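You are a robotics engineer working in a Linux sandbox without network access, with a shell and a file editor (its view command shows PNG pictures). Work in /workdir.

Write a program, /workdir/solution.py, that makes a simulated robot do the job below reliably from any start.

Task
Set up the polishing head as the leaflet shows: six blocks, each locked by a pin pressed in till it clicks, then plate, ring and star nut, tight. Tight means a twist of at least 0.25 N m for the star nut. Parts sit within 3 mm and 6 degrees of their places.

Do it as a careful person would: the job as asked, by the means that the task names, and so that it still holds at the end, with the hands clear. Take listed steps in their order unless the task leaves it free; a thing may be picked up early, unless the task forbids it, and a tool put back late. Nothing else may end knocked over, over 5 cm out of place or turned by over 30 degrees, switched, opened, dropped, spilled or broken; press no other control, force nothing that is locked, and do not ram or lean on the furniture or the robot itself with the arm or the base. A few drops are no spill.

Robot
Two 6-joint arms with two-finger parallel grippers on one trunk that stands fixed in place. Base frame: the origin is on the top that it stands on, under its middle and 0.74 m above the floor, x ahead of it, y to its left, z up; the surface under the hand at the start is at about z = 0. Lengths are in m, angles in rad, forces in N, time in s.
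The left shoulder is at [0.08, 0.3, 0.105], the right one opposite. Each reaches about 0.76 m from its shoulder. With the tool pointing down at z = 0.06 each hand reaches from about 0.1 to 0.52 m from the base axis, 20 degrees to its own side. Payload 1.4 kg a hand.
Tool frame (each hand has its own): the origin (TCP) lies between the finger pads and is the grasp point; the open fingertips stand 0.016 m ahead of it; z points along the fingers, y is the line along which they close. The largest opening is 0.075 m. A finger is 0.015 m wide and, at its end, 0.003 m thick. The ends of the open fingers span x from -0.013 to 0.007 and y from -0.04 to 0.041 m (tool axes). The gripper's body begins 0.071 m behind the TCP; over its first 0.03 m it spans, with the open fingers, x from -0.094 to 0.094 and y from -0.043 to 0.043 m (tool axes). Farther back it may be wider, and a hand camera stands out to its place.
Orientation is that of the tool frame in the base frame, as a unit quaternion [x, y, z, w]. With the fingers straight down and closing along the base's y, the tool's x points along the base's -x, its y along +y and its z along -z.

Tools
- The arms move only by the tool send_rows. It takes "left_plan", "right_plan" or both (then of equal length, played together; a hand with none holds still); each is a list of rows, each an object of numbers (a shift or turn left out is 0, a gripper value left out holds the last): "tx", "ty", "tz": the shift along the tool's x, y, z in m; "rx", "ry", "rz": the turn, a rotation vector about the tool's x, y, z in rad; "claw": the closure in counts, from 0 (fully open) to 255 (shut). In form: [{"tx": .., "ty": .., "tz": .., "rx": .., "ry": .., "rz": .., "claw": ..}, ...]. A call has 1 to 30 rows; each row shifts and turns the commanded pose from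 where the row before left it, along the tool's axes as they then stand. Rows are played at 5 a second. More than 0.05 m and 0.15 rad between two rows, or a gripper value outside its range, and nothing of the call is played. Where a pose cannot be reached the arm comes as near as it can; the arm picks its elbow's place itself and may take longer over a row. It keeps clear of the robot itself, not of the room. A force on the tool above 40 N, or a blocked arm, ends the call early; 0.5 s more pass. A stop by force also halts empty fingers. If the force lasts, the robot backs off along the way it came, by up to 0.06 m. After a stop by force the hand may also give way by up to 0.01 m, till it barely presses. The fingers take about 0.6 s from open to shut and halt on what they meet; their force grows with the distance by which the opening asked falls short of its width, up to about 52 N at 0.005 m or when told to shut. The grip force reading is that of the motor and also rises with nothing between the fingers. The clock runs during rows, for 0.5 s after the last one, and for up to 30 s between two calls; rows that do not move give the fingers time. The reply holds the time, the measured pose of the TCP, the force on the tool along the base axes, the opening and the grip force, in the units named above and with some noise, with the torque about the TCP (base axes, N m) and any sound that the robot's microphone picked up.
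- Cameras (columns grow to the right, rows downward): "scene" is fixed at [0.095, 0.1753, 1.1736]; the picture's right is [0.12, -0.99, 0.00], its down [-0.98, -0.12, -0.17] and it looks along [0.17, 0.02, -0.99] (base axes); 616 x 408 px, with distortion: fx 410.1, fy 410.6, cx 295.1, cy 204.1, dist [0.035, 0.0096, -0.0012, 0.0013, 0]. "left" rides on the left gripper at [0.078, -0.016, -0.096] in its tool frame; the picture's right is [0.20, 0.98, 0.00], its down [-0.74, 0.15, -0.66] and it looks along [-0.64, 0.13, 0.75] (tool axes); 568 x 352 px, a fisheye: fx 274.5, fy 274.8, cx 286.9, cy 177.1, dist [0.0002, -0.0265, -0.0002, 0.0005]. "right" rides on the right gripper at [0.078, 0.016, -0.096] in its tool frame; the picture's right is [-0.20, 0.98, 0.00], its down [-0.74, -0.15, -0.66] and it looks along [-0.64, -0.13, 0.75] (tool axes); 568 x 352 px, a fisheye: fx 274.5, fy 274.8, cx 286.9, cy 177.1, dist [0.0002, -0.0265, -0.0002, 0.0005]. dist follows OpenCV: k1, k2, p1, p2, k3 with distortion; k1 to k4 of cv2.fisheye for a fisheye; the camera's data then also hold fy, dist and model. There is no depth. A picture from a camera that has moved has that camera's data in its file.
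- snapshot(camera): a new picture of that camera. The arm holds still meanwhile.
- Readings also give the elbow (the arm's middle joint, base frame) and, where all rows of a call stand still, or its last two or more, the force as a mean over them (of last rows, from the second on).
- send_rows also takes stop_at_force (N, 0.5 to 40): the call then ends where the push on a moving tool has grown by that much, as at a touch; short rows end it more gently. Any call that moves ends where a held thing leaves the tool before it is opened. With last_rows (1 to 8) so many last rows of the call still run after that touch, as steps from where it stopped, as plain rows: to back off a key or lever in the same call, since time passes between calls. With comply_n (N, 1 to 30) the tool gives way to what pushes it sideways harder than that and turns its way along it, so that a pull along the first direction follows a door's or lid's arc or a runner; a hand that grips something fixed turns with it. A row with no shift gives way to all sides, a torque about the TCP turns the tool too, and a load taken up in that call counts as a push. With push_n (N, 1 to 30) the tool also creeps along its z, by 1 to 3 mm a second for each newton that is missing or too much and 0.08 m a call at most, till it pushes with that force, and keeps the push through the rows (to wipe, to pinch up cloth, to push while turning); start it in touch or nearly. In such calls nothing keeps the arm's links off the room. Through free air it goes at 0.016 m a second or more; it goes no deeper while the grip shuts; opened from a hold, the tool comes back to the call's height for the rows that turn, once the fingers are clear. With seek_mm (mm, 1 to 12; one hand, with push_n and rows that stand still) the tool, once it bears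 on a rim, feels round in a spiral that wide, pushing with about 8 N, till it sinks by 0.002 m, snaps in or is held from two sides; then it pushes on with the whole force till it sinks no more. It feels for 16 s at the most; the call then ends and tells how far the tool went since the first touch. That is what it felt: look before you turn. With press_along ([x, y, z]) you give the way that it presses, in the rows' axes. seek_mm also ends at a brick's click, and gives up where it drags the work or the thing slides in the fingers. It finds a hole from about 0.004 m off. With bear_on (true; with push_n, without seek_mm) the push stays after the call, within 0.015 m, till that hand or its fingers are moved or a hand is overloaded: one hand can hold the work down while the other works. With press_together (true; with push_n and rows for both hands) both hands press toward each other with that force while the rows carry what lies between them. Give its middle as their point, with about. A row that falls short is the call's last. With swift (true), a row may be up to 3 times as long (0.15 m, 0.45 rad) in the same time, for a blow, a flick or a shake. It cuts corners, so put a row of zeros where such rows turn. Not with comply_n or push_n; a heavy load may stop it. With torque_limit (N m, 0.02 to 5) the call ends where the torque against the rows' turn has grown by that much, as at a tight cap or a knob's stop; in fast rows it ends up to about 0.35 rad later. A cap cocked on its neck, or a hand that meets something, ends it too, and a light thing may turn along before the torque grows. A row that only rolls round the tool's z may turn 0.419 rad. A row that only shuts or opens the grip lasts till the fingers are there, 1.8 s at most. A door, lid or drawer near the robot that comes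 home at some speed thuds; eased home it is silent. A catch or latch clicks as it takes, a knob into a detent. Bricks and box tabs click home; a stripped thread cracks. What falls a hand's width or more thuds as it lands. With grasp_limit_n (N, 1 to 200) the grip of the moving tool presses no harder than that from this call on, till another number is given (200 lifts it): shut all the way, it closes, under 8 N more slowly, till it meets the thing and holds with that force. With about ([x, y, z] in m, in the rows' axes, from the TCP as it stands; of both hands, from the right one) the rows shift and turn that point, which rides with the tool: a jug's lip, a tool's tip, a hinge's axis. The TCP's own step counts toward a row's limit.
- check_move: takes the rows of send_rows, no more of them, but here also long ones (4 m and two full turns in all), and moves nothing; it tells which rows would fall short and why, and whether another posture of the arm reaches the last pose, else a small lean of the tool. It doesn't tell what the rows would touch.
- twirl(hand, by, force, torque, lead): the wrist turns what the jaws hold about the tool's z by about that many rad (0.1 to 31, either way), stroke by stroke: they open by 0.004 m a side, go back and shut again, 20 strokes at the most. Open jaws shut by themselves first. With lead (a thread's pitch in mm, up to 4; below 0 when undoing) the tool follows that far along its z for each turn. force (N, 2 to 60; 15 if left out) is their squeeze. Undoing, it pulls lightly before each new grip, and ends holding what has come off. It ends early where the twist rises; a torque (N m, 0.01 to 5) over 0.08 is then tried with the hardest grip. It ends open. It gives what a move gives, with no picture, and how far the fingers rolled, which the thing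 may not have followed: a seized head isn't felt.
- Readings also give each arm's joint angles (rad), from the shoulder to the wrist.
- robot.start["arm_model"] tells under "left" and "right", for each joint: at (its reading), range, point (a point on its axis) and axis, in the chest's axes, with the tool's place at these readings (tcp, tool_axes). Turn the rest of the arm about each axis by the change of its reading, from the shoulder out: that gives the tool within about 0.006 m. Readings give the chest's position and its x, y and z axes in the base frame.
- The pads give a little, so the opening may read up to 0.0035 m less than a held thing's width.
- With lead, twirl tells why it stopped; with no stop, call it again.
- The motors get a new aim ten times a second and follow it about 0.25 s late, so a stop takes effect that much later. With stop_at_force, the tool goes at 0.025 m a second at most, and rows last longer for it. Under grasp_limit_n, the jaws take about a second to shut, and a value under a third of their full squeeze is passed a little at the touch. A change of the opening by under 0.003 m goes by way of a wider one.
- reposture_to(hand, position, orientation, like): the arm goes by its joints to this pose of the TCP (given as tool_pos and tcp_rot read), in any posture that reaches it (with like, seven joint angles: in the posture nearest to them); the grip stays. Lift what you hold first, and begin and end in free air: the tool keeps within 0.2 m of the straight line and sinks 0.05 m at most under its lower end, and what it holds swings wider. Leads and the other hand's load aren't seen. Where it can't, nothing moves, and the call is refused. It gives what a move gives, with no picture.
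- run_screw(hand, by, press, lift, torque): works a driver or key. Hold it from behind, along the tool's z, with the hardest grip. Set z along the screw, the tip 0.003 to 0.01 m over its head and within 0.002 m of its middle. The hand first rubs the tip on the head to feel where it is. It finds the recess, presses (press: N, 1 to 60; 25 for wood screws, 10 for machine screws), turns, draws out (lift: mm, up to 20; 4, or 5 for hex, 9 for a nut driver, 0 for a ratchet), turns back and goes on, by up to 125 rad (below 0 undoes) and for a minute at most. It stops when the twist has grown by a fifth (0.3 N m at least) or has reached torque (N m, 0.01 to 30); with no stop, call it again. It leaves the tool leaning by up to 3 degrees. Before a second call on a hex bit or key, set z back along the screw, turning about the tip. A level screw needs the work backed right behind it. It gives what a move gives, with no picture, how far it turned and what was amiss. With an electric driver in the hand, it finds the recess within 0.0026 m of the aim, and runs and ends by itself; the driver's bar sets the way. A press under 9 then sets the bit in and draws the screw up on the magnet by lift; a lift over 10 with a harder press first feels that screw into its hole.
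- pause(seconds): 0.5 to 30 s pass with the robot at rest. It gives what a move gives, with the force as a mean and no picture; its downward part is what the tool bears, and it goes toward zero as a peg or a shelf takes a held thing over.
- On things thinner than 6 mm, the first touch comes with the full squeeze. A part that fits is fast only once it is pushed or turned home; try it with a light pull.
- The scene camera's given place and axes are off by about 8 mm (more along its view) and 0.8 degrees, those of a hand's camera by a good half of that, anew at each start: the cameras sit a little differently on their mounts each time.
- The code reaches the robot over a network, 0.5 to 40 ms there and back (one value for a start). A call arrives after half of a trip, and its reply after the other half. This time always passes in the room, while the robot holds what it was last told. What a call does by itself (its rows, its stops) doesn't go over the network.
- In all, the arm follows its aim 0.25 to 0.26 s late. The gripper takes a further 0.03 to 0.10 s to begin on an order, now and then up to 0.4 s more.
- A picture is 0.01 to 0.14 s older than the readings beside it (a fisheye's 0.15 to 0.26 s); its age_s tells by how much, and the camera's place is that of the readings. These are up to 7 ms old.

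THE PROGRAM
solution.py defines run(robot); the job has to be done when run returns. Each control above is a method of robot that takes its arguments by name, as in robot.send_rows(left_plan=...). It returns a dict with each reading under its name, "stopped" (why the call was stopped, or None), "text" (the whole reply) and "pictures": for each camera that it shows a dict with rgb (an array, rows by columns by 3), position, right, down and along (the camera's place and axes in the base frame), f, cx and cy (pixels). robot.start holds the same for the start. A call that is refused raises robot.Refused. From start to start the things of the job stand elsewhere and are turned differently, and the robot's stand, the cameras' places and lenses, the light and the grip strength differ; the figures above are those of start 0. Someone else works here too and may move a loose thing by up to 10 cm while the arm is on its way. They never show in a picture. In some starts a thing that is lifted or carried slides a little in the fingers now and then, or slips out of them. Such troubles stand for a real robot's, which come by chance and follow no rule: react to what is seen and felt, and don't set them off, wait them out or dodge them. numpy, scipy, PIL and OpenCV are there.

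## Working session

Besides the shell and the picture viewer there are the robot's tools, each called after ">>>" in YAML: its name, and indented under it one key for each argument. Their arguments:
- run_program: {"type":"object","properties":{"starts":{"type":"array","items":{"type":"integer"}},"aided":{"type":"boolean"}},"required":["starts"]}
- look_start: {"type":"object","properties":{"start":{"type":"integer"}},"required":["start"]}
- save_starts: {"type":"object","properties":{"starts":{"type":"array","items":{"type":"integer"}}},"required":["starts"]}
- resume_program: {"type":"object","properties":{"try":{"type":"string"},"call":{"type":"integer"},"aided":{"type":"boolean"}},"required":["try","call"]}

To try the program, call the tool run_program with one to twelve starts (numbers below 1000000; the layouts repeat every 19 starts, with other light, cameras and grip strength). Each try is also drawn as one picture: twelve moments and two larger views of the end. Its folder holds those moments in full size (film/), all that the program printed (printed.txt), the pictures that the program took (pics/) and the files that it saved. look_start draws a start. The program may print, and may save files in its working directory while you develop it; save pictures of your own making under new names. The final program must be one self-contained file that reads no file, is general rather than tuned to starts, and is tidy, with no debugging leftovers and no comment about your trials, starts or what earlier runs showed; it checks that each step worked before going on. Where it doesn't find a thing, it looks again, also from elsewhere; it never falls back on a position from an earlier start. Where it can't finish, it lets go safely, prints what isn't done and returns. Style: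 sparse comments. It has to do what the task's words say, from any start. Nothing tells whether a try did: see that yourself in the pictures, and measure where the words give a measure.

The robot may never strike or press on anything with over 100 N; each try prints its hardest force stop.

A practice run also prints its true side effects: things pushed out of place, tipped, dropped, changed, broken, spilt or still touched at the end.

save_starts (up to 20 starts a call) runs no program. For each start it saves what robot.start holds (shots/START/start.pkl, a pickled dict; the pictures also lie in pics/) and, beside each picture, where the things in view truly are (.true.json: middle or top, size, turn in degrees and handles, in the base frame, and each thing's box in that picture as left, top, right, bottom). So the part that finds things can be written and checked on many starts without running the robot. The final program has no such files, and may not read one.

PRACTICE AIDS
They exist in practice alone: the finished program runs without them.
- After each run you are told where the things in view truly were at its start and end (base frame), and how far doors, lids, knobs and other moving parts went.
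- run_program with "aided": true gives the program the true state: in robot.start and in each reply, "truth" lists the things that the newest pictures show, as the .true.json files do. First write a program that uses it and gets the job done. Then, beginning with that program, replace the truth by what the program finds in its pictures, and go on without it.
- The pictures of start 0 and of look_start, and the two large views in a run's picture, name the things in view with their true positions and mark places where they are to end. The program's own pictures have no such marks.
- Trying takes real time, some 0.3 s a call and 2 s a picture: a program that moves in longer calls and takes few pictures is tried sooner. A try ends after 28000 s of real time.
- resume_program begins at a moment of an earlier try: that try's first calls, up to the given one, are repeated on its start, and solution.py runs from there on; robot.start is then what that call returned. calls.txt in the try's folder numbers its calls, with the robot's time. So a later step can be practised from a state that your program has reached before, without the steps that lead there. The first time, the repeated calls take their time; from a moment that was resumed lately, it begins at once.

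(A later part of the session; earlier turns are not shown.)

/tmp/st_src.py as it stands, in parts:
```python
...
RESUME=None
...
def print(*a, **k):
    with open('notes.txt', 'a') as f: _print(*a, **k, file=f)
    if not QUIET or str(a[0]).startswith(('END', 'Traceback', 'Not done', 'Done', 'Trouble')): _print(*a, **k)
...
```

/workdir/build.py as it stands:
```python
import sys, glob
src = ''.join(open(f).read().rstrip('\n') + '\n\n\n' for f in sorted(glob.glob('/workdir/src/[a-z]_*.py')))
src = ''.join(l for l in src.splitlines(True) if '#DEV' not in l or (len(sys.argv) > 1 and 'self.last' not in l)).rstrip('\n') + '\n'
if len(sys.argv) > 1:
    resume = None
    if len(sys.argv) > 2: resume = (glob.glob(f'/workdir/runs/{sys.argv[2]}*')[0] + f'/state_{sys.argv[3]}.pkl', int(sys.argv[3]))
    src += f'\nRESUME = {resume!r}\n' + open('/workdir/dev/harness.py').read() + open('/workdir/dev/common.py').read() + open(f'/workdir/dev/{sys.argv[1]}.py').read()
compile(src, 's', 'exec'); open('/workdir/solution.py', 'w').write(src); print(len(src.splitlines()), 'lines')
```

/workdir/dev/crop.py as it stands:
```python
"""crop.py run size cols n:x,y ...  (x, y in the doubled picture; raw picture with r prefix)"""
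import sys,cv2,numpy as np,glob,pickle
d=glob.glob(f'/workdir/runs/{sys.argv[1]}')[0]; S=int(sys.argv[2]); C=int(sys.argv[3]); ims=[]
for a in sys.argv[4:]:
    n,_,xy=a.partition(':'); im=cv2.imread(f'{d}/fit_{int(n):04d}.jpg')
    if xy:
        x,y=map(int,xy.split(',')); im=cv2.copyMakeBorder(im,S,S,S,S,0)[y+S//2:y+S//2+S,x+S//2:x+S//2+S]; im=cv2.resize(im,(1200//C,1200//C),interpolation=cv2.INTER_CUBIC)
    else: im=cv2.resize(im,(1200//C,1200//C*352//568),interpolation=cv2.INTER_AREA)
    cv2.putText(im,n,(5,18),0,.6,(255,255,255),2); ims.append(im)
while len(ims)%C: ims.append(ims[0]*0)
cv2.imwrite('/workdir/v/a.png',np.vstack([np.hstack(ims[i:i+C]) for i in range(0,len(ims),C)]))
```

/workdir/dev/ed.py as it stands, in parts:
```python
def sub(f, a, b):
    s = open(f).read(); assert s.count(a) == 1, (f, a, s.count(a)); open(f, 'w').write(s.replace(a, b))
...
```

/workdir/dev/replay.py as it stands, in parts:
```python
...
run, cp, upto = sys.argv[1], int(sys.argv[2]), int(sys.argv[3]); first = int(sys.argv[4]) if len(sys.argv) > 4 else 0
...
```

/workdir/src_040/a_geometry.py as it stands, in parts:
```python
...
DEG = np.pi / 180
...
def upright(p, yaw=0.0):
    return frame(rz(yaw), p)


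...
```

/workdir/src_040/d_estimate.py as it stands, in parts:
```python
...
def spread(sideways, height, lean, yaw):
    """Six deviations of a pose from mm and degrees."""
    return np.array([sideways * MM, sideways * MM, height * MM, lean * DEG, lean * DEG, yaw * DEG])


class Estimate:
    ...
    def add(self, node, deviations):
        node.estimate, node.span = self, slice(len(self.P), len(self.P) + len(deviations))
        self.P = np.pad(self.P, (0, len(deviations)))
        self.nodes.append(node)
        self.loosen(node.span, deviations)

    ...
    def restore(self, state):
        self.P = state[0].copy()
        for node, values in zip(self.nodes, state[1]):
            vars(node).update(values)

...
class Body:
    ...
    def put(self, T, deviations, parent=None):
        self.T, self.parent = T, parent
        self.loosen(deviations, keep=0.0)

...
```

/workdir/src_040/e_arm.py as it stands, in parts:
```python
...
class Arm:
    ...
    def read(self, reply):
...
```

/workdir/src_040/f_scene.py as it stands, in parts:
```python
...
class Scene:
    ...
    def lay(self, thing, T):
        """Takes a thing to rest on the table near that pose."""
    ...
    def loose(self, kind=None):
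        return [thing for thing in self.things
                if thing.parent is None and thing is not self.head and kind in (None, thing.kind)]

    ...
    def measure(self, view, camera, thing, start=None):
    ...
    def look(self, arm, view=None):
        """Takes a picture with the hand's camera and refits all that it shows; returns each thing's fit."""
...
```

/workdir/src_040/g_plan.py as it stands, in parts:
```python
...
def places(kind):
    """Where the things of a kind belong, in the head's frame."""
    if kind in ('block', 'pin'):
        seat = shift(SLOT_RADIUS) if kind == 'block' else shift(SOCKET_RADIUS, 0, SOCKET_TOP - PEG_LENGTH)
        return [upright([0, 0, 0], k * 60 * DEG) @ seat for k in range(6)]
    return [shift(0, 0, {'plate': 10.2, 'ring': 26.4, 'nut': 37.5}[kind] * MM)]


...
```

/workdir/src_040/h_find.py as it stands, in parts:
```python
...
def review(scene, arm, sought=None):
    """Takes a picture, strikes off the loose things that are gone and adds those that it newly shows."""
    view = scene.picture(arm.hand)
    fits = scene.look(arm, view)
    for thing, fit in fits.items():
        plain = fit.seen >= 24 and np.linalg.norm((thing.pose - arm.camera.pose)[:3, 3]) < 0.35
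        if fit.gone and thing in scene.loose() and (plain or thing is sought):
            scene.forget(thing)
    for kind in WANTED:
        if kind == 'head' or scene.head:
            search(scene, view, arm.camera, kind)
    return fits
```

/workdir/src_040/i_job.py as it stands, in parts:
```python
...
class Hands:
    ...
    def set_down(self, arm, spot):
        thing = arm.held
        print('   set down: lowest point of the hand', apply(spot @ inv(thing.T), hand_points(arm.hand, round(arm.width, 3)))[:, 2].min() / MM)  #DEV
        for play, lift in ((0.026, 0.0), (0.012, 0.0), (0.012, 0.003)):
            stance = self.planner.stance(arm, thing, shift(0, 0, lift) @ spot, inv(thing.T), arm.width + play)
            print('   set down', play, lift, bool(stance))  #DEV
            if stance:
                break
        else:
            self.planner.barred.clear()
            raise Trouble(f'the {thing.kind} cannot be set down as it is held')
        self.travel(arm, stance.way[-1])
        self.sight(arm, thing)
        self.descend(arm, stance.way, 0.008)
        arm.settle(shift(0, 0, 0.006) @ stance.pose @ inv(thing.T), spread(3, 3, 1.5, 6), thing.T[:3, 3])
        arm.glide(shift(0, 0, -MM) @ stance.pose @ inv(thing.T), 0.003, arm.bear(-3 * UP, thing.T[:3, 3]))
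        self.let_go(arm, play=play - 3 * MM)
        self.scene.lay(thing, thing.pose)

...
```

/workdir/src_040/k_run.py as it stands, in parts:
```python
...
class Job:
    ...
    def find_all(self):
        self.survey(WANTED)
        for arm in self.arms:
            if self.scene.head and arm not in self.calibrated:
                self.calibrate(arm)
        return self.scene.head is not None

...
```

>>> run_program:
  starts: [42,43,39,44,45,47,48,49,50,51,52,53]

```text
start 42: the program ran to its end; ended at 1370 s after 845 calls; force stops 0; side effects: none; picture: runs/040_start42/film.png
truly, at the start (base frame, m): polishing head middle [0.389, 0.146, 0.04], turned -93.0 degrees; abrasive block middle [0.275, 0.343, 0.029], turned 179.0 degrees; abrasive block middle [0.272, 0.444, 0.029], turned -30.0 degrees; abrasive block middle [0.143, 0.45, 0.029], turned 24.0 degrees; abrasive block middle [0.455, 0.368, 0.029], turned -8.0 degrees; abrasive block middle [0.518, 0.461, 0.029], turned -148.0 degrees; abrasive block middle [0.413, 0.509, 0.029], turned -56.0 degrees; clamp plate middle [0.454, -0.081, 0.008], turned -102.0 degrees; water ring middle [0.482, -0.254, 0.006], turned 37.0 degrees; lock pin middle [0.292, -0.094, 0.021], turned -95.0 degrees; lock pin middle [0.287, -0.148, 0.021], turned -95.0 degrees; lock pin middle [0.07, -0.073, 0.017], turned -145.0 degrees; lock pin middle [0.346, -0.099, 0.021], turned -95.0 degrees; lock pin middle [0.341, -0.152, 0.021], turned -95.0 degrees; lock pin middle [0.337, -0.206, 0.021], turned -95.0 degrees; star nut middle [0.331, -0.307, 0.008], turned -160.0 degrees
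truly, at the end (base frame, m): polishing head middle [0.389, 0.146, 0.04], turned -93.0 degrees; abrasive block middle [0.393, 0.227, 0.061], turned 86.0 degrees; abrasive block middle [0.461, 0.182, 0.061], turned 27.0 degrees; abrasive block middle [0.383, 0.065, 0.061], turned -93.0 degrees; abrasive block middle [0.456, 0.101, 0.061], turned -33.0 degrees; abrasive block middle [0.321, 0.191, 0.061], turned 146.0 degrees; abrasive block middle [0.316, 0.11, 0.061], turned -153.0 degrees; clamp plate middle [0.388, 0.146, 0.05], turned -77.0 degrees; water ring middle [0.388, 0.146, 0.063], turned 135.0 degrees; lock pin middle [0.28, 0.217, 0.05], turned -70.0 degrees; lock pin middle [0.396, 0.275, 0.05], turned -59.0 degrees; lock pin middle [0.497, 0.075, 0.05], turned -80.0 degrees; lock pin middle [0.273, 0.088, 0.05], turned -93.0 degrees; lock pin middle [0.381, 0.017, 0.05], turned -128.0 degrees; star nut middle [0.389, 0.146, 0.077], turned -152.0 degrees; pin holder middle [0.315, -0.15, 0.007], turned -95.0 degrees
Done: the polishing head is set up.
END calls 845 sim 1369.5 real 2823 waiting 2561

start 43: the program ran to its end; ended at 1292 s after 779 calls; force stops 0; side effects: none; picture: runs/040_start43/film.png
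truly, at the start (base frame, m): polishing head middle [0.356, 0.135, 0.04], turned -86.0 degrees; abrasive block middle [0.297, 0.344, 0.029], turned -172.0 degrees; abrasive block middle [0.133, 0.443, 0.029], turned 48.0 degrees; abrasive block middle [0.274, 0.456, 0.029], turned 34.0 degrees; abrasive block middle [0.474, 0.361, 0.029], turned -110.0 degrees; abrasive block middle [0.476, 0.465, 0.029], turned 23.0 degrees; abrasive block middle [0.499, 0.606, 0.029], turned -163.0 degrees; clamp plate middle [0.422, -0.125, 0.008], turned 89.0 degrees; water ring middle [0.504, -0.248, 0.006], turned -5.0 degrees; lock pin middle [0.279, -0.057, 0.021], turned -95.0 degrees; lock pin middle [0.274, -0.11, 0.021], turned -95.0 degrees; lock pin middle [0.115, -0.167, 0.017], turned -130.0 degrees; lock pin middle [0.333, -0.062, 0.021], turned -95.0 degrees; lock pin middle [0.328, -0.116, 0.021], turned -95.0 degrees; lock pin middle [0.323, -0.169, 0.021], turned -95.0 degrees; star nut middle [0.423, -0.297, 0.008], turned 142.0 degrees
truly, at the end (base frame, m): polishing head middle [0.356, 0.135, 0.04], turned -86.0 degrees; abrasive block middle [0.351, 0.217, 0.061], turned 94.0 degrees; abrasive block middle [0.361, 0.054, 0.061], turned -86.0 degrees; abrasive block middle [0.423, 0.181, 0.061], turned 34.0 degrees; abrasive block middle [0.288, 0.091, 0.061], turned -146.0 degrees; abrasive block middle [0.429, 0.099, 0.061], turned -26.0 degrees; abrasive block middle [0.283, 0.171, 0.061], turned 154.0 degrees; clamp plate middle [0.356, 0.136, 0.05], turned 135.0 degrees; water ring middle [0.356, 0.135, 0.063], turned 53.0 degrees; lock pin middle [0.248, 0.063, 0.05], turned -108.0 degrees; lock pin middle [0.472, 0.078, 0.05], turned -60.0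 degrees; lock pin middle [0.365, 0.006, 0.05], turned 133.0 degrees; lock pin middle [0.347, 0.265, 0.05], turned 133.0 degrees; lock pin middle [0.464, 0.208, 0.05], turned 0.0 degrees; lock pin middle [0.24, 0.193, 0.05], turned -73.0 degrees; star nut middle [0.356, 0.135, 0.077], turned 148.0 degrees
Done: the polishing head is set up.
END calls 779 sim 1291.6 real 2697 waiting 2435

start 39: the program ran to its end; ended at 1348 s after 807 calls; force stops 0; side effects: none; picture: runs/040_start39/film.png
truly, at the start (base frame, m): polishing head middle [0.359, 0.152, 0.04], turned 97.0 degrees; abrasive block middle [0.167, 0.385, 0.029], turned -143.0 degrees; abrasive block middle [0.305, 0.418, 0.029], turned -103.0 degrees; abrasive block middle [0.095, 0.509, 0.029], turned -84.0 degrees; abrasive block middle [0.434, 0.362, 0.029], turned 2.0 degrees; abrasive block middle [0.437, 0.445, 0.029], turned 5.0 degrees; abrasive block middle [0.475, 0.589, 0.029], turned -172.0 degrees; clamp plate middle [0.483, -0.115, 0.008], turned -18.0 degrees; water ring middle [0.596, -0.106, 0.006], turned 69.0 degrees; lock pin middle [0.272, -0.058, 0.021], turned -83.0 degrees; lock pin middle [0.279, -0.112, 0.021], turned -83.0 degrees; lock pin middle [0.155, -0.12, 0.017], turned 143.0 degrees; lock pin middle [0.326, -0.052, 0.021], turned -83.0 degrees; lock pin middle [0.332, -0.106, 0.021], turned -83.0 degrees; lock pin middle [0.387, -0.253, 0.017], turned 106.0 degrees; star nut middle [0.435, -0.325, 0.008], turned 131.0 degrees
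truly, at the end (base frame, m): polishing head middle [0.359, 0.152, 0.04], turned 97.0 degrees; abrasive block middle [0.424, 0.201, 0.061], turned 36.0 degrees; abrasive block middle [0.294, 0.104, 0.061], turned -144.0 degrees; abrasive block middle [0.349, 0.233, 0.061], turned 96.0 degrees; abrasive block middle [0.433, 0.12, 0.061], turned -23.0 degrees; abrasive block middle [0.368, 0.071, 0.061], turned -83.0 degrees; abrasive block middle [0.284, 0.184, 0.061], turned 157.0 degrees; clamp plate middle [0.359, 0.153, 0.05], turned 32.0 degrees; water ring middle [0.359, 0.152, 0.063], turned 118.0 degrees; lock pin middle [0.344, 0.281, 0.05], turned 73.0 degrees; lock pin middle [0.24, 0.204, 0.05], turned -70.0 degrees; lock pin middle [0.255, 0.075, 0.05], turned -178.0 degrees; lock pin middle [0.478, 0.101, 0.05], turned -46.0 degrees; lock pin middle [0.374, 0.024, 0.05], turned 152.0 degrees; star nut middle [0.359, 0.152, 0.077], turned 149.0 degrees; leaflet middle [0.664, 0.211, 0.133], turned -85.0 degrees
Trouble: the pin has been moved.
Trouble: the ring cannot be fitted as it is held.
Done: the polishing head is set up.
END calls 807 sim 1348.2 real 2830 waiting 2573

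start 44: the program ran to its end; ended at 1277 s after 770 calls; force stops 0; side effects: none; picture: runs/040_start44/film.png
truly, at the start (base frame, m): polishing head middle [0.295, 0.094, 0.04], turned -98.0 degrees; abrasive block middle [0.27, 0.317, 0.029], turned 9.0 degrees; abrasive block middle [0.309, 0.397, 0.029], turned -16.0 degrees; abrasive block middle [0.33, 0.525, 0.029], turned -9.0 degrees; abrasive block middle [0.394, 0.322, 0.029], turned 0.0 degrees; abrasive block middle [0.488, 0.339, 0.029], turned 173.0 degrees; abrasive block middle [0.505, 0.425, 0.029], turned -89.0 degrees; clamp plate middle [0.481, -0.167, 0.008], turned 87.0 degrees; water ring middle [0.351, -0.299, 0.006], turned 63.0 degrees; lock pin middle [0.263, -0.111, 0.021], turned -90.0 degrees; lock pin middle [0.263, -0.165, 0.021], turned -90.0 degrees; lock pin middle [0.497, -0.011, 0.017], turned -57.0 degrees; lock pin middle [0.317, -0.165, 0.021], turned -90.0 degrees; lock pin middle [0.383, -0.234, 0.017], turned -149.0 degrees; star nut middle [0.549, -0.3, 0.008], turned -13.0 degrees; pin holder middle [0.29, -0.165, 0.007], turned -90.0 degrees
truly, at the end (base frame, m): polishing head middle [0.295, 0.094, 0.04], turned -98.0 degrees; abrasive block middle [0.307, 0.175, 0.061], turned 81.0 degrees; abrasive block middle [0.359, 0.044, 0.061], turned -39.0 degrees; abrasive block middle [0.283, 0.014, 0.061], turned -99.0 degrees; abrasive block middle [0.371, 0.125, 0.061], turned 22.0 degrees; abrasive block middle [0.232, 0.145, 0.061], turned 141.0 degrees; abrasive block middle [0.22, 0.065, 0.061], turned -159.0 degrees; clamp plate middle [0.295, 0.094, 0.05], turned 120.0 degrees; water ring middle [0.295, 0.094, 0.063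], turned 120.0 degrees; lock pin middle [0.314, 0.223, 0.05], turned 51.0 degrees; lock pin middle [0.194, 0.175, 0.05], turned 2.0 degrees; lock pin middle [0.276, -0.034, 0.05], turned -13.0 degrees; lock pin middle [0.175, 0.047, 0.05], turned 64.0 degrees; lock pin middle [0.397, 0.014, 0.05], turned -163.0 degrees; star nut middle [0.295, 0.094, 0.077], turned -9.0 degrees; pin holder middle [0.29, -0.165, 0.007], turned -90.0 degrees
Done: the polishing head is set up.
END calls 770 sim 1277.4 real 2485 waiting 2232

start 45: the program ran to its end; ended at 1228 s after 736 calls; force stops 0; side effects: none; picture: runs/040_start45/film.png
truly, at the start (base frame, m): polishing head middle [0.34, 0.082, 0.04], turned -89.0 degrees; abrasive block middle [0.337, 0.31, 0.029], turned -56.0 degrees; abrasive block middle [0.193, 0.341, 0.029], turned -19.0 degrees; abrasive block middle [0.19, 0.473, 0.029], turned 64.0 degrees; abrasive block middle [0.446, 0.281, 0.029], turned 88.0 degrees; abrasive block middle [0.5, 0.401, 0.029], turned -20.0 degrees; abrasive block middle [0.432, 0.584, 0.029], turned -5.0 degrees; clamp plate middle [0.477, -0.134, 0.008], turned -86.0 degrees; water ring middle [0.453, -0.237, 0.006], turned 159.0 degrees; lock pin middle [0.105, -0.056, 0.017], turned -28.0 degrees; lock pin middle [0.093, -0.109, 0.017], turned 152.0 degrees; lock pin middle [0.201, -0.293, 0.017], turned -83.0 degrees; lock pin middle [0.304, -0.123, 0.021], turned -86.0 degrees; lock pin middle [0.308, -0.176, 0.021], turned -86.0 degrees; lock pin middle [0.312, -0.23, 0.021], turned -86.0 degrees; star nut middle [0.373, -0.232, 0.008], turned 91.0 degrees
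truly, at the end (base frame, m): polishing head middle [0.34, 0.082, 0.04], turned -89.0 degrees; abrasive block middle [0.27, 0.041, 0.061], turned -150.0 degrees; abrasive block middle [0.27, 0.122, 0.061], turned 151.0 degrees; abrasive block middle [0.411, 0.123, 0.061], turned 31.0 degrees; abrasive block middle [0.339, 0.164, 0.061], turned 91.0 degrees; abrasive block middle [0.341, 0.001, 0.061], turned -89.0 degrees; abrasive block middle [0.411, 0.042, 0.061], turned -29.0 degrees; clamp plate middle [0.34, 0.081, 0.05], turned -53.0 degrees; water ring middle [0.34, 0.081, 0.063], turned -157.0 degrees; lock pin middle [0.229, 0.016, 0.05], turned -80.0 degrees; lock pin middle [0.339, 0.212, 0.05], turned -18.0 degrees; lock pin middle [0.227, 0.146, 0.05], turned 128.0 degrees; lock pin middle [0.342, -0.047, 0.05], turned -162.0 degrees; star nut middle [0.34, 0.082, 0.077], turned 61.0 degrees; pin holder middle [0.281, -0.179, 0.007], turned -86.0 degrees
Trouble: the pin has been moved.
Done: the polishing head is set up.
END calls 736 sim 1227.8 real 2534 waiting 2241

start 47: the program ran to its end; ended at 1239 s after 763 calls; force stops 0; side effects: none; picture: runs/040_start47/film.png
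truly, at the start (base frame, m): polishing head middle [0.305, 0.106, 0.04], turned -92.0 degrees; abrasive block middle [0.271, 0.305, 0.029], turned 3.0 degrees; abrasive block middle [0.256, 0.439, 0.029], turned -34.0 degrees; abrasive block middle [0.118, 0.452, 0.029], turned -170.0 degrees; abrasive block middle [0.466, 0.318, 0.029], turned -26.0 degrees; abrasive block middle [0.4, 0.4, 0.029], turned 5.0 degrees; abrasive block middle [0.44, 0.477, 0.029], turned 165.0 degrees; clamp plate middle [0.481, -0.145, 0.008], turned 179.0 degrees; water ring middle [0.554, -0.254, 0.006], turned 35.0 degrees; lock pin middle [0.215, -0.122, 0.021], turned -120.0 degrees; lock pin middle [0.188, -0.169, 0.021], turned -120.0 degrees; lock pin middle [0.161, -0.216, 0.021], turned -120.0 degrees; lock pin middle [0.333, -0.126, 0.017], turned -33.0 degrees; lock pin middle [0.374, -0.196, 0.017], turned 65.0 degrees; lock pin middle [0.208, -0.243, 0.021], turned -120.0 degrees; star nut middle [0.464, -0.281, 0.008], turned -126.0 degrees
truly, at the end (base frame, m): polishing head middle [0.305, 0.106, 0.04], turned -92.0 degrees; abrasive block middle [0.378, 0.143, 0.061], turned 28.0 degrees; abrasive block middle [0.234, 0.068, 0.061], turned -153.0 degrees; abrasive block middle [0.308, 0.187, 0.061], turned 88.0 degrees; abrasive block middle [0.374, 0.063, 0.061], turned -32.0 degrees; abrasive block middle [0.302, 0.025, 0.061], turned -92.0 degrees; abrasive block middle [0.237, 0.15, 0.061], turned 148.0 degrees; clamp plate middle [0.305, 0.106, 0.05], turned -142.0 degrees; water ring middle [0.305, 0.105, 0.063], turned 86.0 degrees; lock pin middle [0.191, 0.046, 0.05], turned -106.0 degrees; lock pin middle [0.42, 0.166, 0.05], turned -22.0 degrees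; lock pin middle [0.196, 0.175, 0.05], turned 62.0 degrees; lock pin middle [0.311, 0.236, 0.05], turned -151.0 degrees; lock pin middle [0.3, -0.023, 0.05], turned -64.0 degrees; lock pin middle [0.415, 0.037, 0.05], turned 146.0 degrees; star nut middle [0.305, 0.106, 0.077], turned -121.0 degrees
Done: the polishing head is set up.
END calls 763 sim 1238.6 real 2591 waiting 2338

start 48: the program ran to its end; ended at 1352 s after 829 calls; force stops 0; side effects: none; picture: runs/040_start48/film.png
truly, at the start (base frame, m): polishing head middle [0.335, -0.025, 0.04], turned -90.0 degrees; abrasive block middle [0.261, 0.187, 0.029], turned -89.0 degrees; abrasive block middle [0.212, 0.33, 0.029], turned 166.0 degrees; abrasive block middle [0.355, 0.425, 0.029], turned -118.0 degrees; abrasive block middle [0.373, 0.177, 0.029], turned -8.0 degrees; abrasive block middle [0.399, 0.326, 0.029], turned 1.0 degrees; abrasive block middle [0.544, 0.373, 0.029], turned 132.0 degrees; clamp plate middle [0.418, -0.249, 0.008], turned -94.0 degrees; water ring middle [0.417, -0.401, 0.006], turned 49.0 degrees; lock pin middle [0.263, -0.211, 0.021], turned -90.0 degrees; lock pin middle [0.137, -0.141, 0.017], turned 109.0 degrees; lock pin middle [0.263, -0.319, 0.021], turned -90.0 degrees; lock pin middle [0.317, -0.211, 0.021], turned -90.0 degrees; lock pin middle [0.317, -0.265, 0.021], turned -90.0 degrees; lock pin middle [0.317, -0.319, 0.021], turned -90.0 degrees; star nut middle [0.311, -0.45, 0.008], turned 120.0 degrees
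truly, at the end (base frame, m): polishing head middle [0.335, -0.025, 0.04], turned -90.0 degrees; abrasive block middle [0.265, -0.065, 0.061], turned -150.0 degrees; abrasive block middle [0.405, 0.016, 0.061], turned 30.0 degrees; abrasive block middle [0.265, 0.016, 0.061], turned 150.0 degrees; abrasive block middle [0.336, -0.106, 0.061], turned -90.0 degrees; abrasive block middle [0.405, -0.066, 0.061], turned -30.0 degrees; abrasive block middle [0.335, 0.057, 0.061], turned 90.0 degrees; clamp plate middle [0.335, -0.025, 0.05], turned -63.0 degrees; water ring middle [0.335, -0.025, 0.063], turned 102.0 degrees; lock pin middle [0.335, 0.105, 0.05], turned -120.0 degrees; lock pin middle [0.447, 0.04, 0.05], turned 7.0 degrees; lock pin middle [0.223, -0.089, 0.05], turned 72.0 degrees; lock pin middle [0.223, 0.04, 0.05], turned 59.0 degrees; pin holder middle [0.289, -0.265, 0.007], turned -90.0 degrees
Trouble: the block cannot be fitted as it is held.
Trouble: the block has been moved.
Done: the polishing head is set up.
END calls 829 sim 1351.9 real 2769 waiting 2477

start 49: the program ran to its end; ended at 1256 s after 781 calls; force stops 0; side effects: none; picture: runs/040_start49/film.png
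truly, at the start (base frame, m): polishing head middle [0.384, 0.039, 0.04], turned -89.0 degrees; abrasive block middle [0.242, 0.253, 0.029], turned 32.0 degrees; abrasive block middle [0.231, 0.38, 0.029], turned 38.0 degrees; abrasive block middle [0.347, 0.357, 0.029], turned -84.0 degrees; abrasive block middle [0.381, 0.243, 0.029], turned -25.0 degrees; abrasive block middle [0.567, 0.353, 0.029], turned 65.0 degrees; abrasive block middle [0.473, 0.449, 0.029], turned 78.0 degrees; clamp plate middle [0.495, -0.222, 0.008], turned 94.0 degrees; water ring middle [0.474, -0.347, 0.006], turned -116.0 degrees; lock pin middle [0.205, -0.157, 0.021], turned -80.0 degrees; lock pin middle [0.214, -0.21, 0.021], turned -80.0 degrees; lock pin middle [0.245, -0.323, 0.017], turned -91.0 degrees; lock pin middle [0.391, -0.16, 0.017], turned 163.0 degrees; lock pin middle [0.267, -0.201, 0.021], turned -80.0 degrees; lock pin middle [0.379, -0.241, 0.017], turned 4.0 degrees; star nut middle [0.393, -0.481, 0.008], turned 28.0 degrees
truly, at the end (base frame, m): polishing head middle [0.384, 0.039, 0.04], turned -89.0 degrees; abrasive block middle [0.382, 0.12, 0.061], turned 91.0 degrees; abrasive block middle [0.314, -0.003, 0.061], turned -149.0 degrees; abrasive block middle [0.313, 0.078, 0.061], turned 151.0 degrees; abrasive block middle [0.386, -0.043, 0.061], turned -89.0 degrees; abrasive block middle [0.453, 0.081, 0.061], turned 32.0 degrees; abrasive block middle [0.455, -0.001, 0.061], turned -29.0 degrees; clamp plate middle [0.384, 0.038, 0.05], turned 123.0 degrees; water ring middle [0.384, 0.039, 0.063], turned -61.0 degrees; lock pin middle [0.495, 0.106, 0.05], turned 23.0 degrees; lock pin middle [0.381, 0.168, 0.05], turned -109.0 degrees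; lock pin middle [0.387, -0.091, 0.05], turned -156.0 degrees; lock pin middle [0.273, -0.028, 0.05], turned 173.0 degrees; lock pin middle [0.27, 0.101, 0.05], turned 154.0 degrees; star nut middle [0.384, 0.039, 0.077], turned 48.0 degrees; pin holder middle [0.241, -0.205, 0.007], turned -79.0 degrees
Trouble: the block has slipped from the fingers.
Done: the polishing head is set up.
END calls 781 sim 1255.9 real 2551 waiting 2279

start 50: the program ran to its end; ended at 1263 s after 767 calls; force stops 0; side effects: none; picture: runs/040_start50/film.png
truly, at the start (base frame, m): polishing head middle [0.352, 0.144, 0.04], turned 175.0 degrees; abrasive block middle [0.293, 0.391, 0.029], turned 174.0 degrees; abrasive block middle [0.233, 0.511, 0.029], turned -57.0 degrees; abrasive block middle [0.283, 0.656, 0.029], turned -178.0 degrees; abrasive block middle [0.419, 0.384, 0.029], turned -151.0 degrees; abrasive block middle [0.34, 0.511, 0.029], turned -71.0 degrees; abrasive block middle [0.49, 0.548, 0.029], turned 36.0 degrees; clamp plate middle [0.501, -0.105, 0.008], turned -170.0 degrees; water ring middle [0.456, -0.236, 0.006], turned -165.0 degrees; lock pin middle [0.235, -0.143, 0.017], turned 145.0 degrees; lock pin middle [0.106, -0.018, 0.017], turned 86.0 degrees; lock pin middle [0.143, -0.137, 0.017], turned -153.0 degrees; lock pin middle [0.376, -0.085, 0.021], turned -102.0 degrees; lock pin middle [0.365, -0.138, 0.021], turned -102.0 degrees; lock pin middle [0.353, -0.191, 0.021], turned -102.0 degrees; star nut middle [0.405, -0.321, 0.008], turned 128.0 degrees
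truly, at the end (base frame, m): polishing head middle [0.352, 0.144, 0.04], turned 175.0 degrees; abrasive block middle [0.319, 0.218, 0.061], turned 115.0 degrees; abrasive block middle [0.386, 0.07, 0.061], turned -65.0 degrees; abrasive block middle [0.399, 0.21, 0.061], turned 55.0 degrees; abrasive block middle [0.271, 0.152, 0.061], turned 174.0 degrees; abrasive block middle [0.305, 0.078, 0.061], turned -125.0 degrees; abrasive block middle [0.433, 0.136, 0.061], turned -5.0 degrees; clamp plate middle [0.352, 0.143, 0.05], turned -141.0 degrees; water ring middle [0.352, 0.143, 0.063], turned -113.0 degrees; lock pin middle [0.481, 0.132, 0.05], turned -148.0 degrees; lock pin middle [0.427, 0.25, 0.05], turned -137.0 degrees; lock pin middle [0.277, 0.038, 0.05], turned 176.0 degrees; lock pin middle [0.298, 0.262, 0.05], turned -122.0 degrees; lock pin middle [0.407, 0.026, 0.05], turned -145.0 degrees; lock pin middle [0.223, 0.156, 0.05], turned 94.0 degrees; star nut middle [0.352, 0.144, 0.077], turned 144.0 degrees
Trouble: the plate has slipped from the fingers.
Done: the polishing head is set up.
END calls 767 sim 1263.3 real 2629 waiting 2367

start 51: the program ran to its end; ended at 1273 s after 787 calls; force stops 0; side effects: none; picture: runs/040_start51/film.png
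truly, at the start (base frame, m): polishing head middle [0.303, 0.253, 0.04], turned -95.0 degrees; abrasive block middle [0.131, 0.456, 0.029], turned 0.0 degrees; abrasive block middle [0.253, 0.573, 0.029], turned -41.0 degrees; abrasive block middle [0.152, 0.568, 0.029], turned -72.0 degrees; abrasive block middle [0.363, 0.457, 0.029], turned -6.0 degrees; abrasive block middle [0.426, 0.575, 0.029], turned -15.0 degrees; abrasive block middle [0.496, 0.669, 0.029], turned 88.0 degrees; clamp plate middle [0.475, 0.006, 0.008], turned -107.0 degrees; water ring middle [0.416, -0.1, 0.006], turned 166.0 degrees; lock pin middle [0.291, 0.052, 0.021], turned -93.0 degrees; lock pin middle [0.166, -0.044, 0.017], turned -148.0 degrees; lock pin middle [0.284, -0.056, 0.021], turned -93.0 degrees; lock pin middle [0.345, 0.048, 0.021], turned -93.0 degrees; lock pin middle [0.341, -0.005, 0.021], turned -93.0 degrees; lock pin middle [0.338, -0.059, 0.021], turned -93.0 degrees; star nut middle [0.262, -0.14, 0.008], turned -160.0 degrees
truly, at the end (base frame, m): polishing head middle [0.303, 0.253, 0.04], turned -95.0 degrees; abrasive block middle [0.296, 0.172, 0.061], turned -95.0 degrees; abrasive block middle [0.23, 0.218, 0.061], turned -155.0 degrees; abrasive block middle [0.237, 0.299, 0.061], turned 145.0 degrees; abrasive block middle [0.369, 0.206, 0.061], turned -35.0 degrees; abrasive block middle [0.377, 0.287, 0.061], turned 25.0 degrees; abrasive block middle [0.31, 0.334, 0.061], turned 85.0 degrees; clamp plate middle [0.303, 0.253, 0.05], turned -85.0 degrees; water ring middle [0.303, 0.253, 0.063], turned -145.0 degrees; lock pin middle [0.315, 0.382, 0.05], turned 41.0 degrees; lock pin middle [0.186, 0.198, 0.05], turned 140.0 degrees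; lock pin middle [0.197, 0.327, 0.05], turned 77.0 degrees; lock pin middle [0.292, 0.124, 0.05], turned 149.0 degrees; lock pin middle [0.409, 0.178, 0.05], turned -79.0 degrees; star nut middle [0.303, 0.253, 0.077], turned 175.0 degrees; leaflet middle [0.666, 0.333, 0.133], turned -99.0 degrees
Trouble: the ring cannot be seen well enough.
Trouble: the ring cannot be seen well enough.
Done: the polishing head is set up.
END calls 787 sim 1273.0 real 2672 waiting 2433

start 52: the program ran to its end; ended at 1314 s after 806 calls; force stops 0; side effects: none; picture: runs/040_start52/film.png
truly, at the start (base frame, m): polishing head middle [0.291, 0.147, 0.04], turned -91.0 degrees; abrasive block middle [0.207, 0.335, 0.029], turned 4.0 degrees; abrasive block middle [0.321, 0.416, 0.029], turned -69.0 degrees; abrasive block middle [0.154, 0.591, 0.029], turned 137.0 degrees; abrasive block middle [0.426, 0.37, 0.029], turned -59.0 degrees; abrasive block middle [0.443, 0.488, 0.029], turned 179.0 degrees; abrasive block middle [0.348, 0.616, 0.029], turned -136.0 degrees; clamp plate middle [0.437, -0.135, 0.008], turned -66.0 degrees; water ring middle [0.527, -0.247, 0.006], turned 157.0 degrees; lock pin middle [0.102, -0.031, 0.017], turned 29.0 degrees; lock pin middle [0.111, -0.1, 0.017], turned -28.0 degrees; lock pin middle [0.179, -0.097, 0.017], turned -176.0 degrees; lock pin middle [0.323, -0.048, 0.021], turned -88.0 degrees; lock pin middle [0.325, -0.102, 0.021], turned -88.0 degrees; lock pin middle [0.345, -0.275, 0.017], turned -166.0 degrees; star nut middle [0.407, -0.362, 0.008], turned -4.0 degrees
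truly, at the end (base frame, m): polishing head middle [0.291, 0.147, 0.04], turned -91.0 degrees; abrasive block middle [0.22, 0.107, 0.061], turned -151.0 degrees; abrasive block middle [0.29, 0.065, 0.061], turned -91.0 degrees; abrasive block middle [0.292, 0.228, 0.061], turned 89.0 degrees; abrasive block middle [0.361, 0.105, 0.061], turned -31.0 degrees; abrasive block middle [0.362, 0.187, 0.061], turned 29.0 degrees; abrasive block middle [0.221, 0.188, 0.061], turned 149.0 degrees; clamp plate middle [0.291, 0.146, 0.05], turned -30.0 degrees; water ring middle [0.291, 0.146, 0.063], turned -139.0 degrees; lock pin middle [0.18, 0.213, 0.05], turned 95.0 degrees; lock pin middle [0.293, 0.276, 0.05], turned 145.0 degrees; lock pin middle [0.178, 0.083, 0.05], turned 118.0 degrees; lock pin middle [0.404, 0.21, 0.05], turned -10.0 degrees; lock pin middle [0.29, 0.017, 0.05], turned 114.0 degrees; star nut middle [0.291, 0.147, 0.077], turned -2.0 degrees
Trouble: the block has been moved.
Done: the polishing head is set up.
END calls 806 sim 1313.8 real 2879 waiting 2607

start 53: the program ran to its end; ended at 1319 s after 786 calls; force stops 0; side effects: none; picture: runs/040_start53/film.png
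truly, at the start (base frame, m): polishing head middle [0.346, 0.157, 0.04], turned -91.0 degrees; abrasive block middle [0.361, 0.374, 0.029], turned 7.0 degrees; abrasive block middle [0.231, 0.367, 0.029], turned -161.0 degrees; abrasive block middle [0.27, 0.472, 0.029], turned -39.0 degrees; abrasive block middle [0.496, 0.358, 0.029], turned 174.0 degrees; abrasive block middle [0.498, 0.473, 0.029], turned 74.0 degrees; abrasive block middle [0.4, 0.547, 0.029], turned -10.0 degrees; clamp plate middle [0.414, -0.069, 0.008], turned -101.0 degrees; water ring middle [0.516, -0.162, 0.006], turned 13.0 degrees; lock pin middle [0.167, -0.055, 0.021], turned -111.0 degrees; lock pin middle [0.148, -0.106, 0.021], turned -111.0 degrees; lock pin middle [0.129, -0.156, 0.021], turned -111.0 degrees; lock pin middle [0.218, -0.074, 0.021], turned -111.0 degrees; lock pin middle [0.199, -0.125, 0.021], turned -111.0 degrees; lock pin middle [0.18, -0.175, 0.021], turned -111.0 degrees; star nut middle [0.364, -0.212, 0.008], turned 61.0 degrees
truly, at the end (base frame, m): polishing head middle [0.346, 0.157, 0.04], turned -91.0 degrees; abrasive block middle [0.416, 0.115, 0.061], turned -31.0 degrees; abrasive block middle [0.348, 0.238, 0.061], turned 89.0 degrees; abrasive block middle [0.344, 0.075, 0.061], turned -91.0 degrees; abrasive block middle [0.277, 0.199, 0.061], turned 149.0 degrees; abrasive block middle [0.418, 0.196, 0.061], turned 29.0 degrees; abrasive block middle [0.275, 0.118, 0.061], turned -151.0 degrees; clamp plate middle [0.346, 0.157, 0.05], turned -96.0 degrees; water ring middle [0.346, 0.156, 0.063], turned 55.0 degrees; lock pin middle [0.46, 0.219, 0.05], turned -8.0 degrees; lock pin middle [0.349, 0.286, 0.05], turned 63.0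 degrees; lock pin middle [0.235, 0.224, 0.05], turned -21.0 degrees; lock pin middle [0.233, 0.094, 0.05], turned 173.0 degrees; lock pin middle [0.457, 0.09, 0.05], turned -67.0 degrees; lock pin middle [0.344, 0.027, 0.05], turned 148.0 degrees; star nut middle [0.346, 0.157, 0.077], turned 32.0 degrees
Trouble: the block has been moved.
Trouble: the left arm was stopped.
Trouble: the left arm was stopped.
Done: the polishing head is set up.
END calls 786 sim 1319.4 real 2877 waiting 2559
```

```bash
cd /workdir; grep -H "set down" runs/040_*/notes.txt | sed 's/runs.040_//;s/.notes.txt//' | awk '{printf "%s | ", $0} /True/{print ""}' | sed 's/start[0-9]*: *set down//2g; s/lowest point of the hand//' | cut -c1-150; grep -c "looked for again" runs/040_*/notes.txt | tr '\n' ' '; grep -h "holds a twist" runs/040_*/notes.txt | awk '{printf "%s ", $8}'; cat dev/ctx.sh
```

```text
start39:   set down:  13.94265753105828 |  0.026 0.0 True | 
start39:   set down:  2.430403724835422 |  0.026 0.0 True | 
start42:   set down:  2.2818092388435485 |  0.026 0.0 True | 
start42:   set down:  3.2744303742542056 |  0.026 0.0 True | 
start43:   set down:  2.0844198082778447 |  0.026 0.0 True | 
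start48:   set down:  41.12704581518599 |  0.026 0.0 True | 
start50:   set down:  2.4069460183637794 |  0.026 0.0 True | 
start51:   set down:  29.64040501442402 |  0.026 0.0 True | 
runs/040_start39/notes.txt:1 runs/040_start42/notes.txt:2 runs/040_start43/notes.txt:2 runs/040_start44/notes.txt:0 runs/040_start45/notes.txt:2 runs/040_start47/notes.txt:0 runs/040_start48/notes.txt:1 runs/040_start49/notes.txt:2 runs/040_start50/notes.txt:1 runs/040_start51/notes.txt:3 runs/040_start52/notes.txt:5 runs/040_start53/notes.txt:3 0.64 0.71 0.69 0.68 0.62 0.61 0.66 0.65 0.67 0.65 0.61 0.66 #!/bin/bash
# ctx.sh run start pattern before after
grep -v '\] look' /workdir/runs/$1_start$2/notes.txt | grep -B${4:-8} -A${5:-2} -m${6:-1} -- "$3" | cut -c1-${W:-210}
```

```bash
cd /workdir && for s in 39:"cannot be fitted" 48:"cannot be fitted" 51:"cannot be seen" 53:"was stopped"; do echo "=== $s"; grep -B9 -A5 "${s#*:}" runs/040_start${s%%:*}/notes.txt | cut -c1-260; done
```

```text
=== 39:cannot be fitted
     lowered 841.8 [  0.8  -0.5 -36.8  -0.1  -0.2   0.3]
  [555] look left 0.9s he0:0.94/1 bl8:1.00/1 bl9:1.00/1 pl3:0.96/1 bl7:0.80/1 bl6:0.86/1 pi16:0.95/0 pi11:0.94/0 bl5:0.88/0 bl1:0.97/0
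   seated plate [-0.8  0.6  1.2 -0.1 -0.2 12. ] (True, 75)
CHECKPOINT 555  t=847.9
MOVE ring 555 847.9 [ 0.6 -0.1 -0. ] right 0 tilt 30 0.04
  [561] look right 0.2s ri4:0.98/1 pi12:0.96/0 bl5:0.95/0
  [567] look right 0.1s ri4:0.88/0
   grip miss [-0.7 -0.4 -0.   0.1 -0.  -0.2] gap 12.0
   width 0.0379
Trouble: the ring cannot be fitted as it is held.
CHECKPOINT 569  t=870.0
MOVE ring 571 872.1 [ 0.6 -0.1  0. ] right 0 tilt 30 0.04
  [574] look right 0.2s ri4:0.94/1 pi12:1.00/2
  [580] look right 0.1s ri4:0.88/1
   grip miss [ 0.2  0.9  1.4 -0.  -0.2  0.1] gap 12.0
=== 48:cannot be fitted
  [187] look left 0.2s bl16:1.00/1 bl12:1.00/1 bl14:1.00/1
  [193] look left 0.1s bl16:0.99/1 bl12:0.99/1 bl14:1.00/1
   grip miss [ 0.2  0.2  0.4 -0.2 -0.1  0.1] gap 12.0
   width 0.0557
  [200] look left 0.7s he0:0.94/1 bl16:0.93/3 bl15:1.00/1 bl11:0.94/1 bl13:0.95/1 pi4:0.94/0 pl7:1.00/0 ho1:0.77/0
  [205] look left 0.4s he0:0.83/0 bl15:0.84/2 bl16:0.86/1 bl11:0.98/2 bl13:0.94/1 pi4:0.95/0 ho1:1.00/0
     seen 318.3 [ 19.7   2.3  22.1   0.6 -13.6   0.1]
     down 321.4 [ 19.3   3.4  17.5   0.1 -13.8  -0. ]
  [210] look left 1.8s he0:0.95/1 bl16:0.94/0 bl15:1.00/0 bl11:0.98/1 bl13:0.92/1 pi4:0.94/0 pl7:1.00/0 ho1:0.79/0
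Trouble: the block cannot be fitted as it is held.
CHECKPOINT 210  t=324.6
   set down: lowest point of the hand 41.12704581518599
   set down 0.026 0.0 True
  [213] look left 0.3s he0:0.95/1 bl16:1.00/0 bl12:1.00/0 bl15:0.97/1 bl11:0.96/0
MOVE block 220 340.2 [0.34 0.22 0.  ] left 0 tilt 20 0.0554
=== 51:cannot be seen
     seen 829.2 [ 1.2  0.1 -7.3  0.1 -2.5  0.1]
  [558] look left 1.0s bl14:0.97/2 bl15:0.97/2 pl5:0.90/1 bl7:0.79/1 bl10:0.76/1 bl6:0.45/0! bl8:0.81/0 ho1:1.00/1 ri16:0.74/0
     lowered 832.4 [  1.2  -0.2 -36.4  -0.1   0.    0.1]
  [563] look left 1.0s he0:0.94/1 bl14:1.00/1 bl15:1.00/1 pl5:0.96/0 bl7:0.89/1 bl10:0.90/0 pi4:1.00/0 pi2:0.94/0 bl6:1.00/1 bl8:0.97/0 ho1:1.00/0
   seated plate [-1.1  1.   1.6 -0.1 -0.2  0.3] (True, 82)
CHECKPOINT 563  t=838.6
MOVE ring 563 838.6 [ 0.42 -0.09 -0.  ] left 0 tilt 22 0.04
  [566] look left 0.1s ho1:1.00/1 nu13:0.85/1 ri16:0.53/2!
  [572] look left 0.2s ho1:0.94/0 ri16:0.49/2!
Trouble: the ring cannot be seen well enough.
CHECKPOINT 572  t=850.2
MOVE ring 572 850.2 [ 0.42 -0.09 -0.  ] left 0 tilt 22 0.04
  [575] look left 0.1s ho1:0.95/0 ri16:0.49/2!
  [580] look left 0.1s ho1:0.96/1 ri16:0.46/3!
Trouble: the ring cannot be seen well enough.
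CHECKPOINT 580  t=860.9
MOVE ring 580 860.9 [ 0.42 -0.09 -0.  ] left 0 tilt 22 0.04
  [583] look left 0.2s ho1:0.93/0 ri16:0.63/2 nu13:0.98/1
  [588] look left 0.1s ho1:0.80/0 ri16:0.97/2 nu13:0.34/1!
A nut has to be looked for again.
=== 53:was stopped
  [266] look left 0.5s he0:0.97/1 bl4:0.98/1 bl1:0.96/1 bl3:0.93/1 bl16:0.90/1 pl8:1.00/1 nu9:0.93/0 ri2:0.97/0
     flat 391.7 [-0.2  0.1  0.8 -0.3 -0.1 -0.2]
  [271] look left 0.7s he0:0.93/1 bl4:0.99/1 bl3:0.94/1 bl16:0.95/0 pl8:1.00/1 nu9:0.97/0 ri2:0.94/0
   seated block [-0.6  0.2  0.5 -0.2  0.8 -0.4] (True, 123)
CHECKPOINT 271  t=396.3
MOVE pin 271 396.3 [ 0.12 -0.16  0.  ] left 2 tilt 12 0.0178
  [276] look left 0.3s pi12:1.00/1 pi14:0.88/1 pi11:0.94/1 ho10:0.79/1 pi15:0.97/1 pi13:1.00/1
  [282] look left 0.3s pi12:1.00/1 pi11:0.96/1 ho10:0.84/1 pi14:0.96/1 pi15:0.98/1 pi13:1.00/1
  [284] send_rows: left hand out of reach, approached as far as the arm can: row 1 (row 1: the arm would meet the robot's body; short by 0.005 m and 0.017 rad)
Trouble: the left arm was stopped.
CHECKPOINT 285  t=431.1
MOVE pin 285 431.1 [ 0.12 -0.16  0.  ] left 2 tilt 12 0.0178
  [288] look left 0.2s pi12:0.77/1 pi11:0.75/1 pi14:0.91/0 pi15:0.94/0 ho10:0.68/1 pi7:0.95/1 pi13:1.00/0
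  [293] look left 0.2s pi11:0.89/0 pi12:0.97/1 pi15:0.96/0 ho10:0.75/1 pi14:0.96/1 pi7:0.96/0 pi13:0.96/0
  [294] send_rows: left hand out of reach, approached as far as the arm can: row 2 (row 2: the arm would meet the robot's body; short by 0.011 m and 0.017 rad)
Trouble: the left arm was stopped.
CHECKPOINT 295  t=453.6
MOVE pin 295 453.6 [ 0.12 -0.16  0.  ] left 2 tilt 12 0.0178
  [302] look left 0.6s he0:0.89/2 pi15:0.94/1 pi11:1.00/1 pi14:0.96/1 ho10:0.98/2 pi12:1.00/0 pi13:0.97/0 pl8:0.65/1! bl6:0.90/1
  [307] look left 0.6s pi15:1.00/1 pi11:1.00/0 pi14:0.94/0 ho10:0.99/2 pi12:0.93/0 pi13:0.79/0 bl6:0.88/0
   grip miss [ 0.1 -2.1 -0.3 -0.2 -0.2  0.1] gap 10.7
```

```bash
cd /workdir && python3 dev/crop.py 040_start51 400 3 566 572 575 580 583 588; grep -n "found ring" runs/040_start51/notes.txt; grep -A14 "CHECKPOINT 580" runs/040_start51/notes.txt | cut -c1-200
```

```text
28:   found ring 0 [ 0.43 -0.09 -0.  ] 0 0.91 39
184:   found ring 0 [ 0.42 -0.1  -0.  ] 0 0.92 23
283:   found ring 0 [ 0.42 -0.09 -0.  ] 0 1.0 68
CHECKPOINT 580  t=860.9
MOVE ring 580 860.9 [ 0.42 -0.09 -0.  ] left 0 tilt 22 0.04
  [583] look left 0.2s ho1:0.93/0 ri16:0.63/2 nu13:0.98/1
  [588] look left 0.1s ho1:0.80/0 ri16:0.97/2 nu13:0.34/1!
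A nut has to be looked for again.
   found nut 0 [ 0.27 -0.14  0.  ] 22 0.97 34
   grip miss [ 0.2  0.1  0.8  0.1 -0.4  0.2] gap 12.0
   width 0.0378
  [597] look left 0.8s he0:0.97/0 ri15:0.86/1 bl13:1.00/1 bl14:1.00/1 pl5:0.97/1 bl7:0.92/0 bl10:0.85/0 pi4:1.00/0 pi2:1.00/0 bl6:1.00/0 bl8:0.98/0 ho1:1.00/1
  [602] look left 0.6s he0:0.98/1 ri15:0.86/0 bl13:1.00/1 bl14:0.99/1 pl5:0.96/1 bl7:0.87/1 bl10:0.89/0 pi4:1.00/0 pi2:1.00/0 bl6:0.93/0 bl8:0.98/0 ho1:1.00/0
     hover 890.1 [-0.4 -0.7 15.3 -0.1  0.5 -0.3]
  [604] look left 0.6s he0:0.97/1 ri15:0.94/0 bl13:1.00/0 bl14:0.99/1 pl5:0.76/1 bl7:0.89/1 bl10:0.85/1 pi4:1.00/0 pi2:0.92/0! bl6:1.00/0 bl8:0.98/1 ho1:1.00/0
     seen 893.3 [ -1.2   0.1   7.2   0.2 -12.1  -0.1]
     settled 895.3 [ -3.8   0.4   4.9   0.2 -12.2  -0.1]
     down 896.8 [ -5.9   0.8   0.4   0.2 -13.1  -0.2]
```

View /workdir/v/a.png

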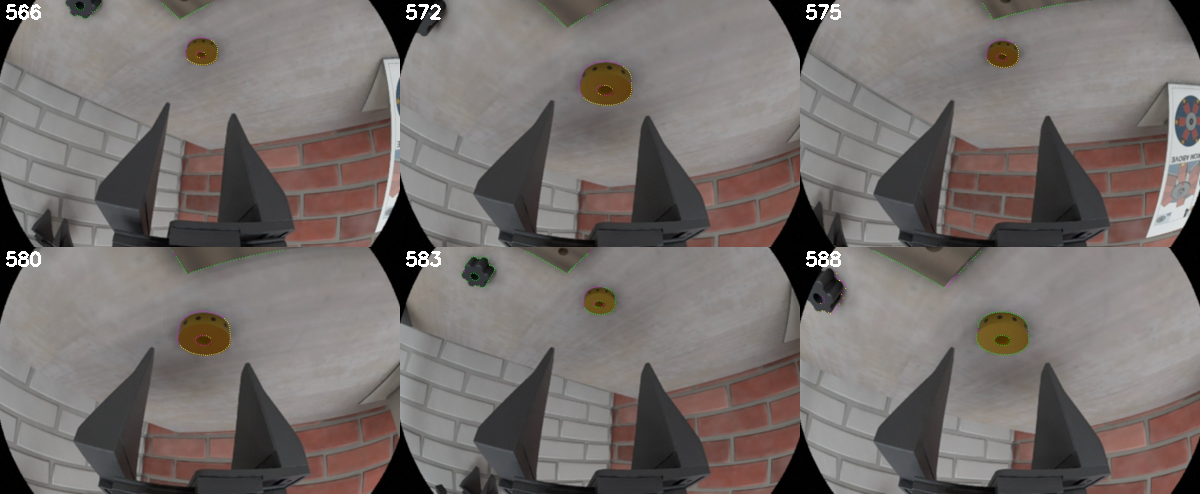

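```bash
cd /workdir && cat > /tmp/e.py <<'E'
exec(open('dev/ed.py').read())
sub('src/h_find.py', """    fits = scene.look(arm, view)
    for thing, fit in fits.items():
""", """    fits = scene.look(arm, view)
    if sought in fits and sought in scene.loose() and not (fits[sought].good or fits[sought].gone):
        scene.lay(sought, sought.pose)
        fits[sought] = scene.measure(view, arm.camera, sought)
        print('   refit', fits[sought].share, fits[sought].count)  #DEV
    for thing, fit in fits.items():
""")
E
python3 /tmp/e.py; python3 dev/replay.py 040_start51 563 572 2>&1 | tail; cat runs/039_start43/pics/325_left.json
cat > dev/x24.py <<'E'
QUIET = False; LAST_STAGE = 3
def main(robot):
    if RESUME: return restore(robot, RESUME[0]).run()
    job = Job(robot); sc = job.scene
    head = sc.add('head', upright([0.356, 0.135, 0.03], -86 * DEG))
    for k in range(6):
        b = sc.add('block', np.eye(4)); b.put(places('block')[k], spread(0.5, 0.3, 0.3, 0.7), head); b.place = k
    k = min(range(6), key=lambda k: np.hypot(*(head.pose @ places('pin')[k])[:2, 3] - [0.472, 0.078]))
    p = sc.add('pin', np.eye(4)); p.put(places('pin')[k], spread(0.5, 0.3, 0.3, 0.7), head); p.place = k
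    job.find_all(); job.stage = 2; job.run()
E
```

```text
MOVE ring 563 0.0 [ 0.42 -0.09 -0.  ] left 0 tilt 22 0.04
  [566] look left 0.2s ho1:1.00/1 nu13:0.85/1 ri16:0.53/2!
   refit 0.9473684210526315 54
  [572] look left 0.1s ho1:0.94/0 ri16:0.91/1
{"position": [0.373, 0.1074, 0.1444], "right": [0.2557, 0.966, -0.037], "down": [0.5435, -0.112, 0.8319], "along": [0.7995, -0.2328, -0.5538], "f": 274.5, "cx": 286.9, "cy": 177.1, "fy": 274.8, "dist": [0.0002, -0.0265, -0.0002, 0.0005], "model": "fisheye", "age_s": 0.213}
```

```bash
cd /workdir && python3 build.py x24
```

```text
2045 lines
```

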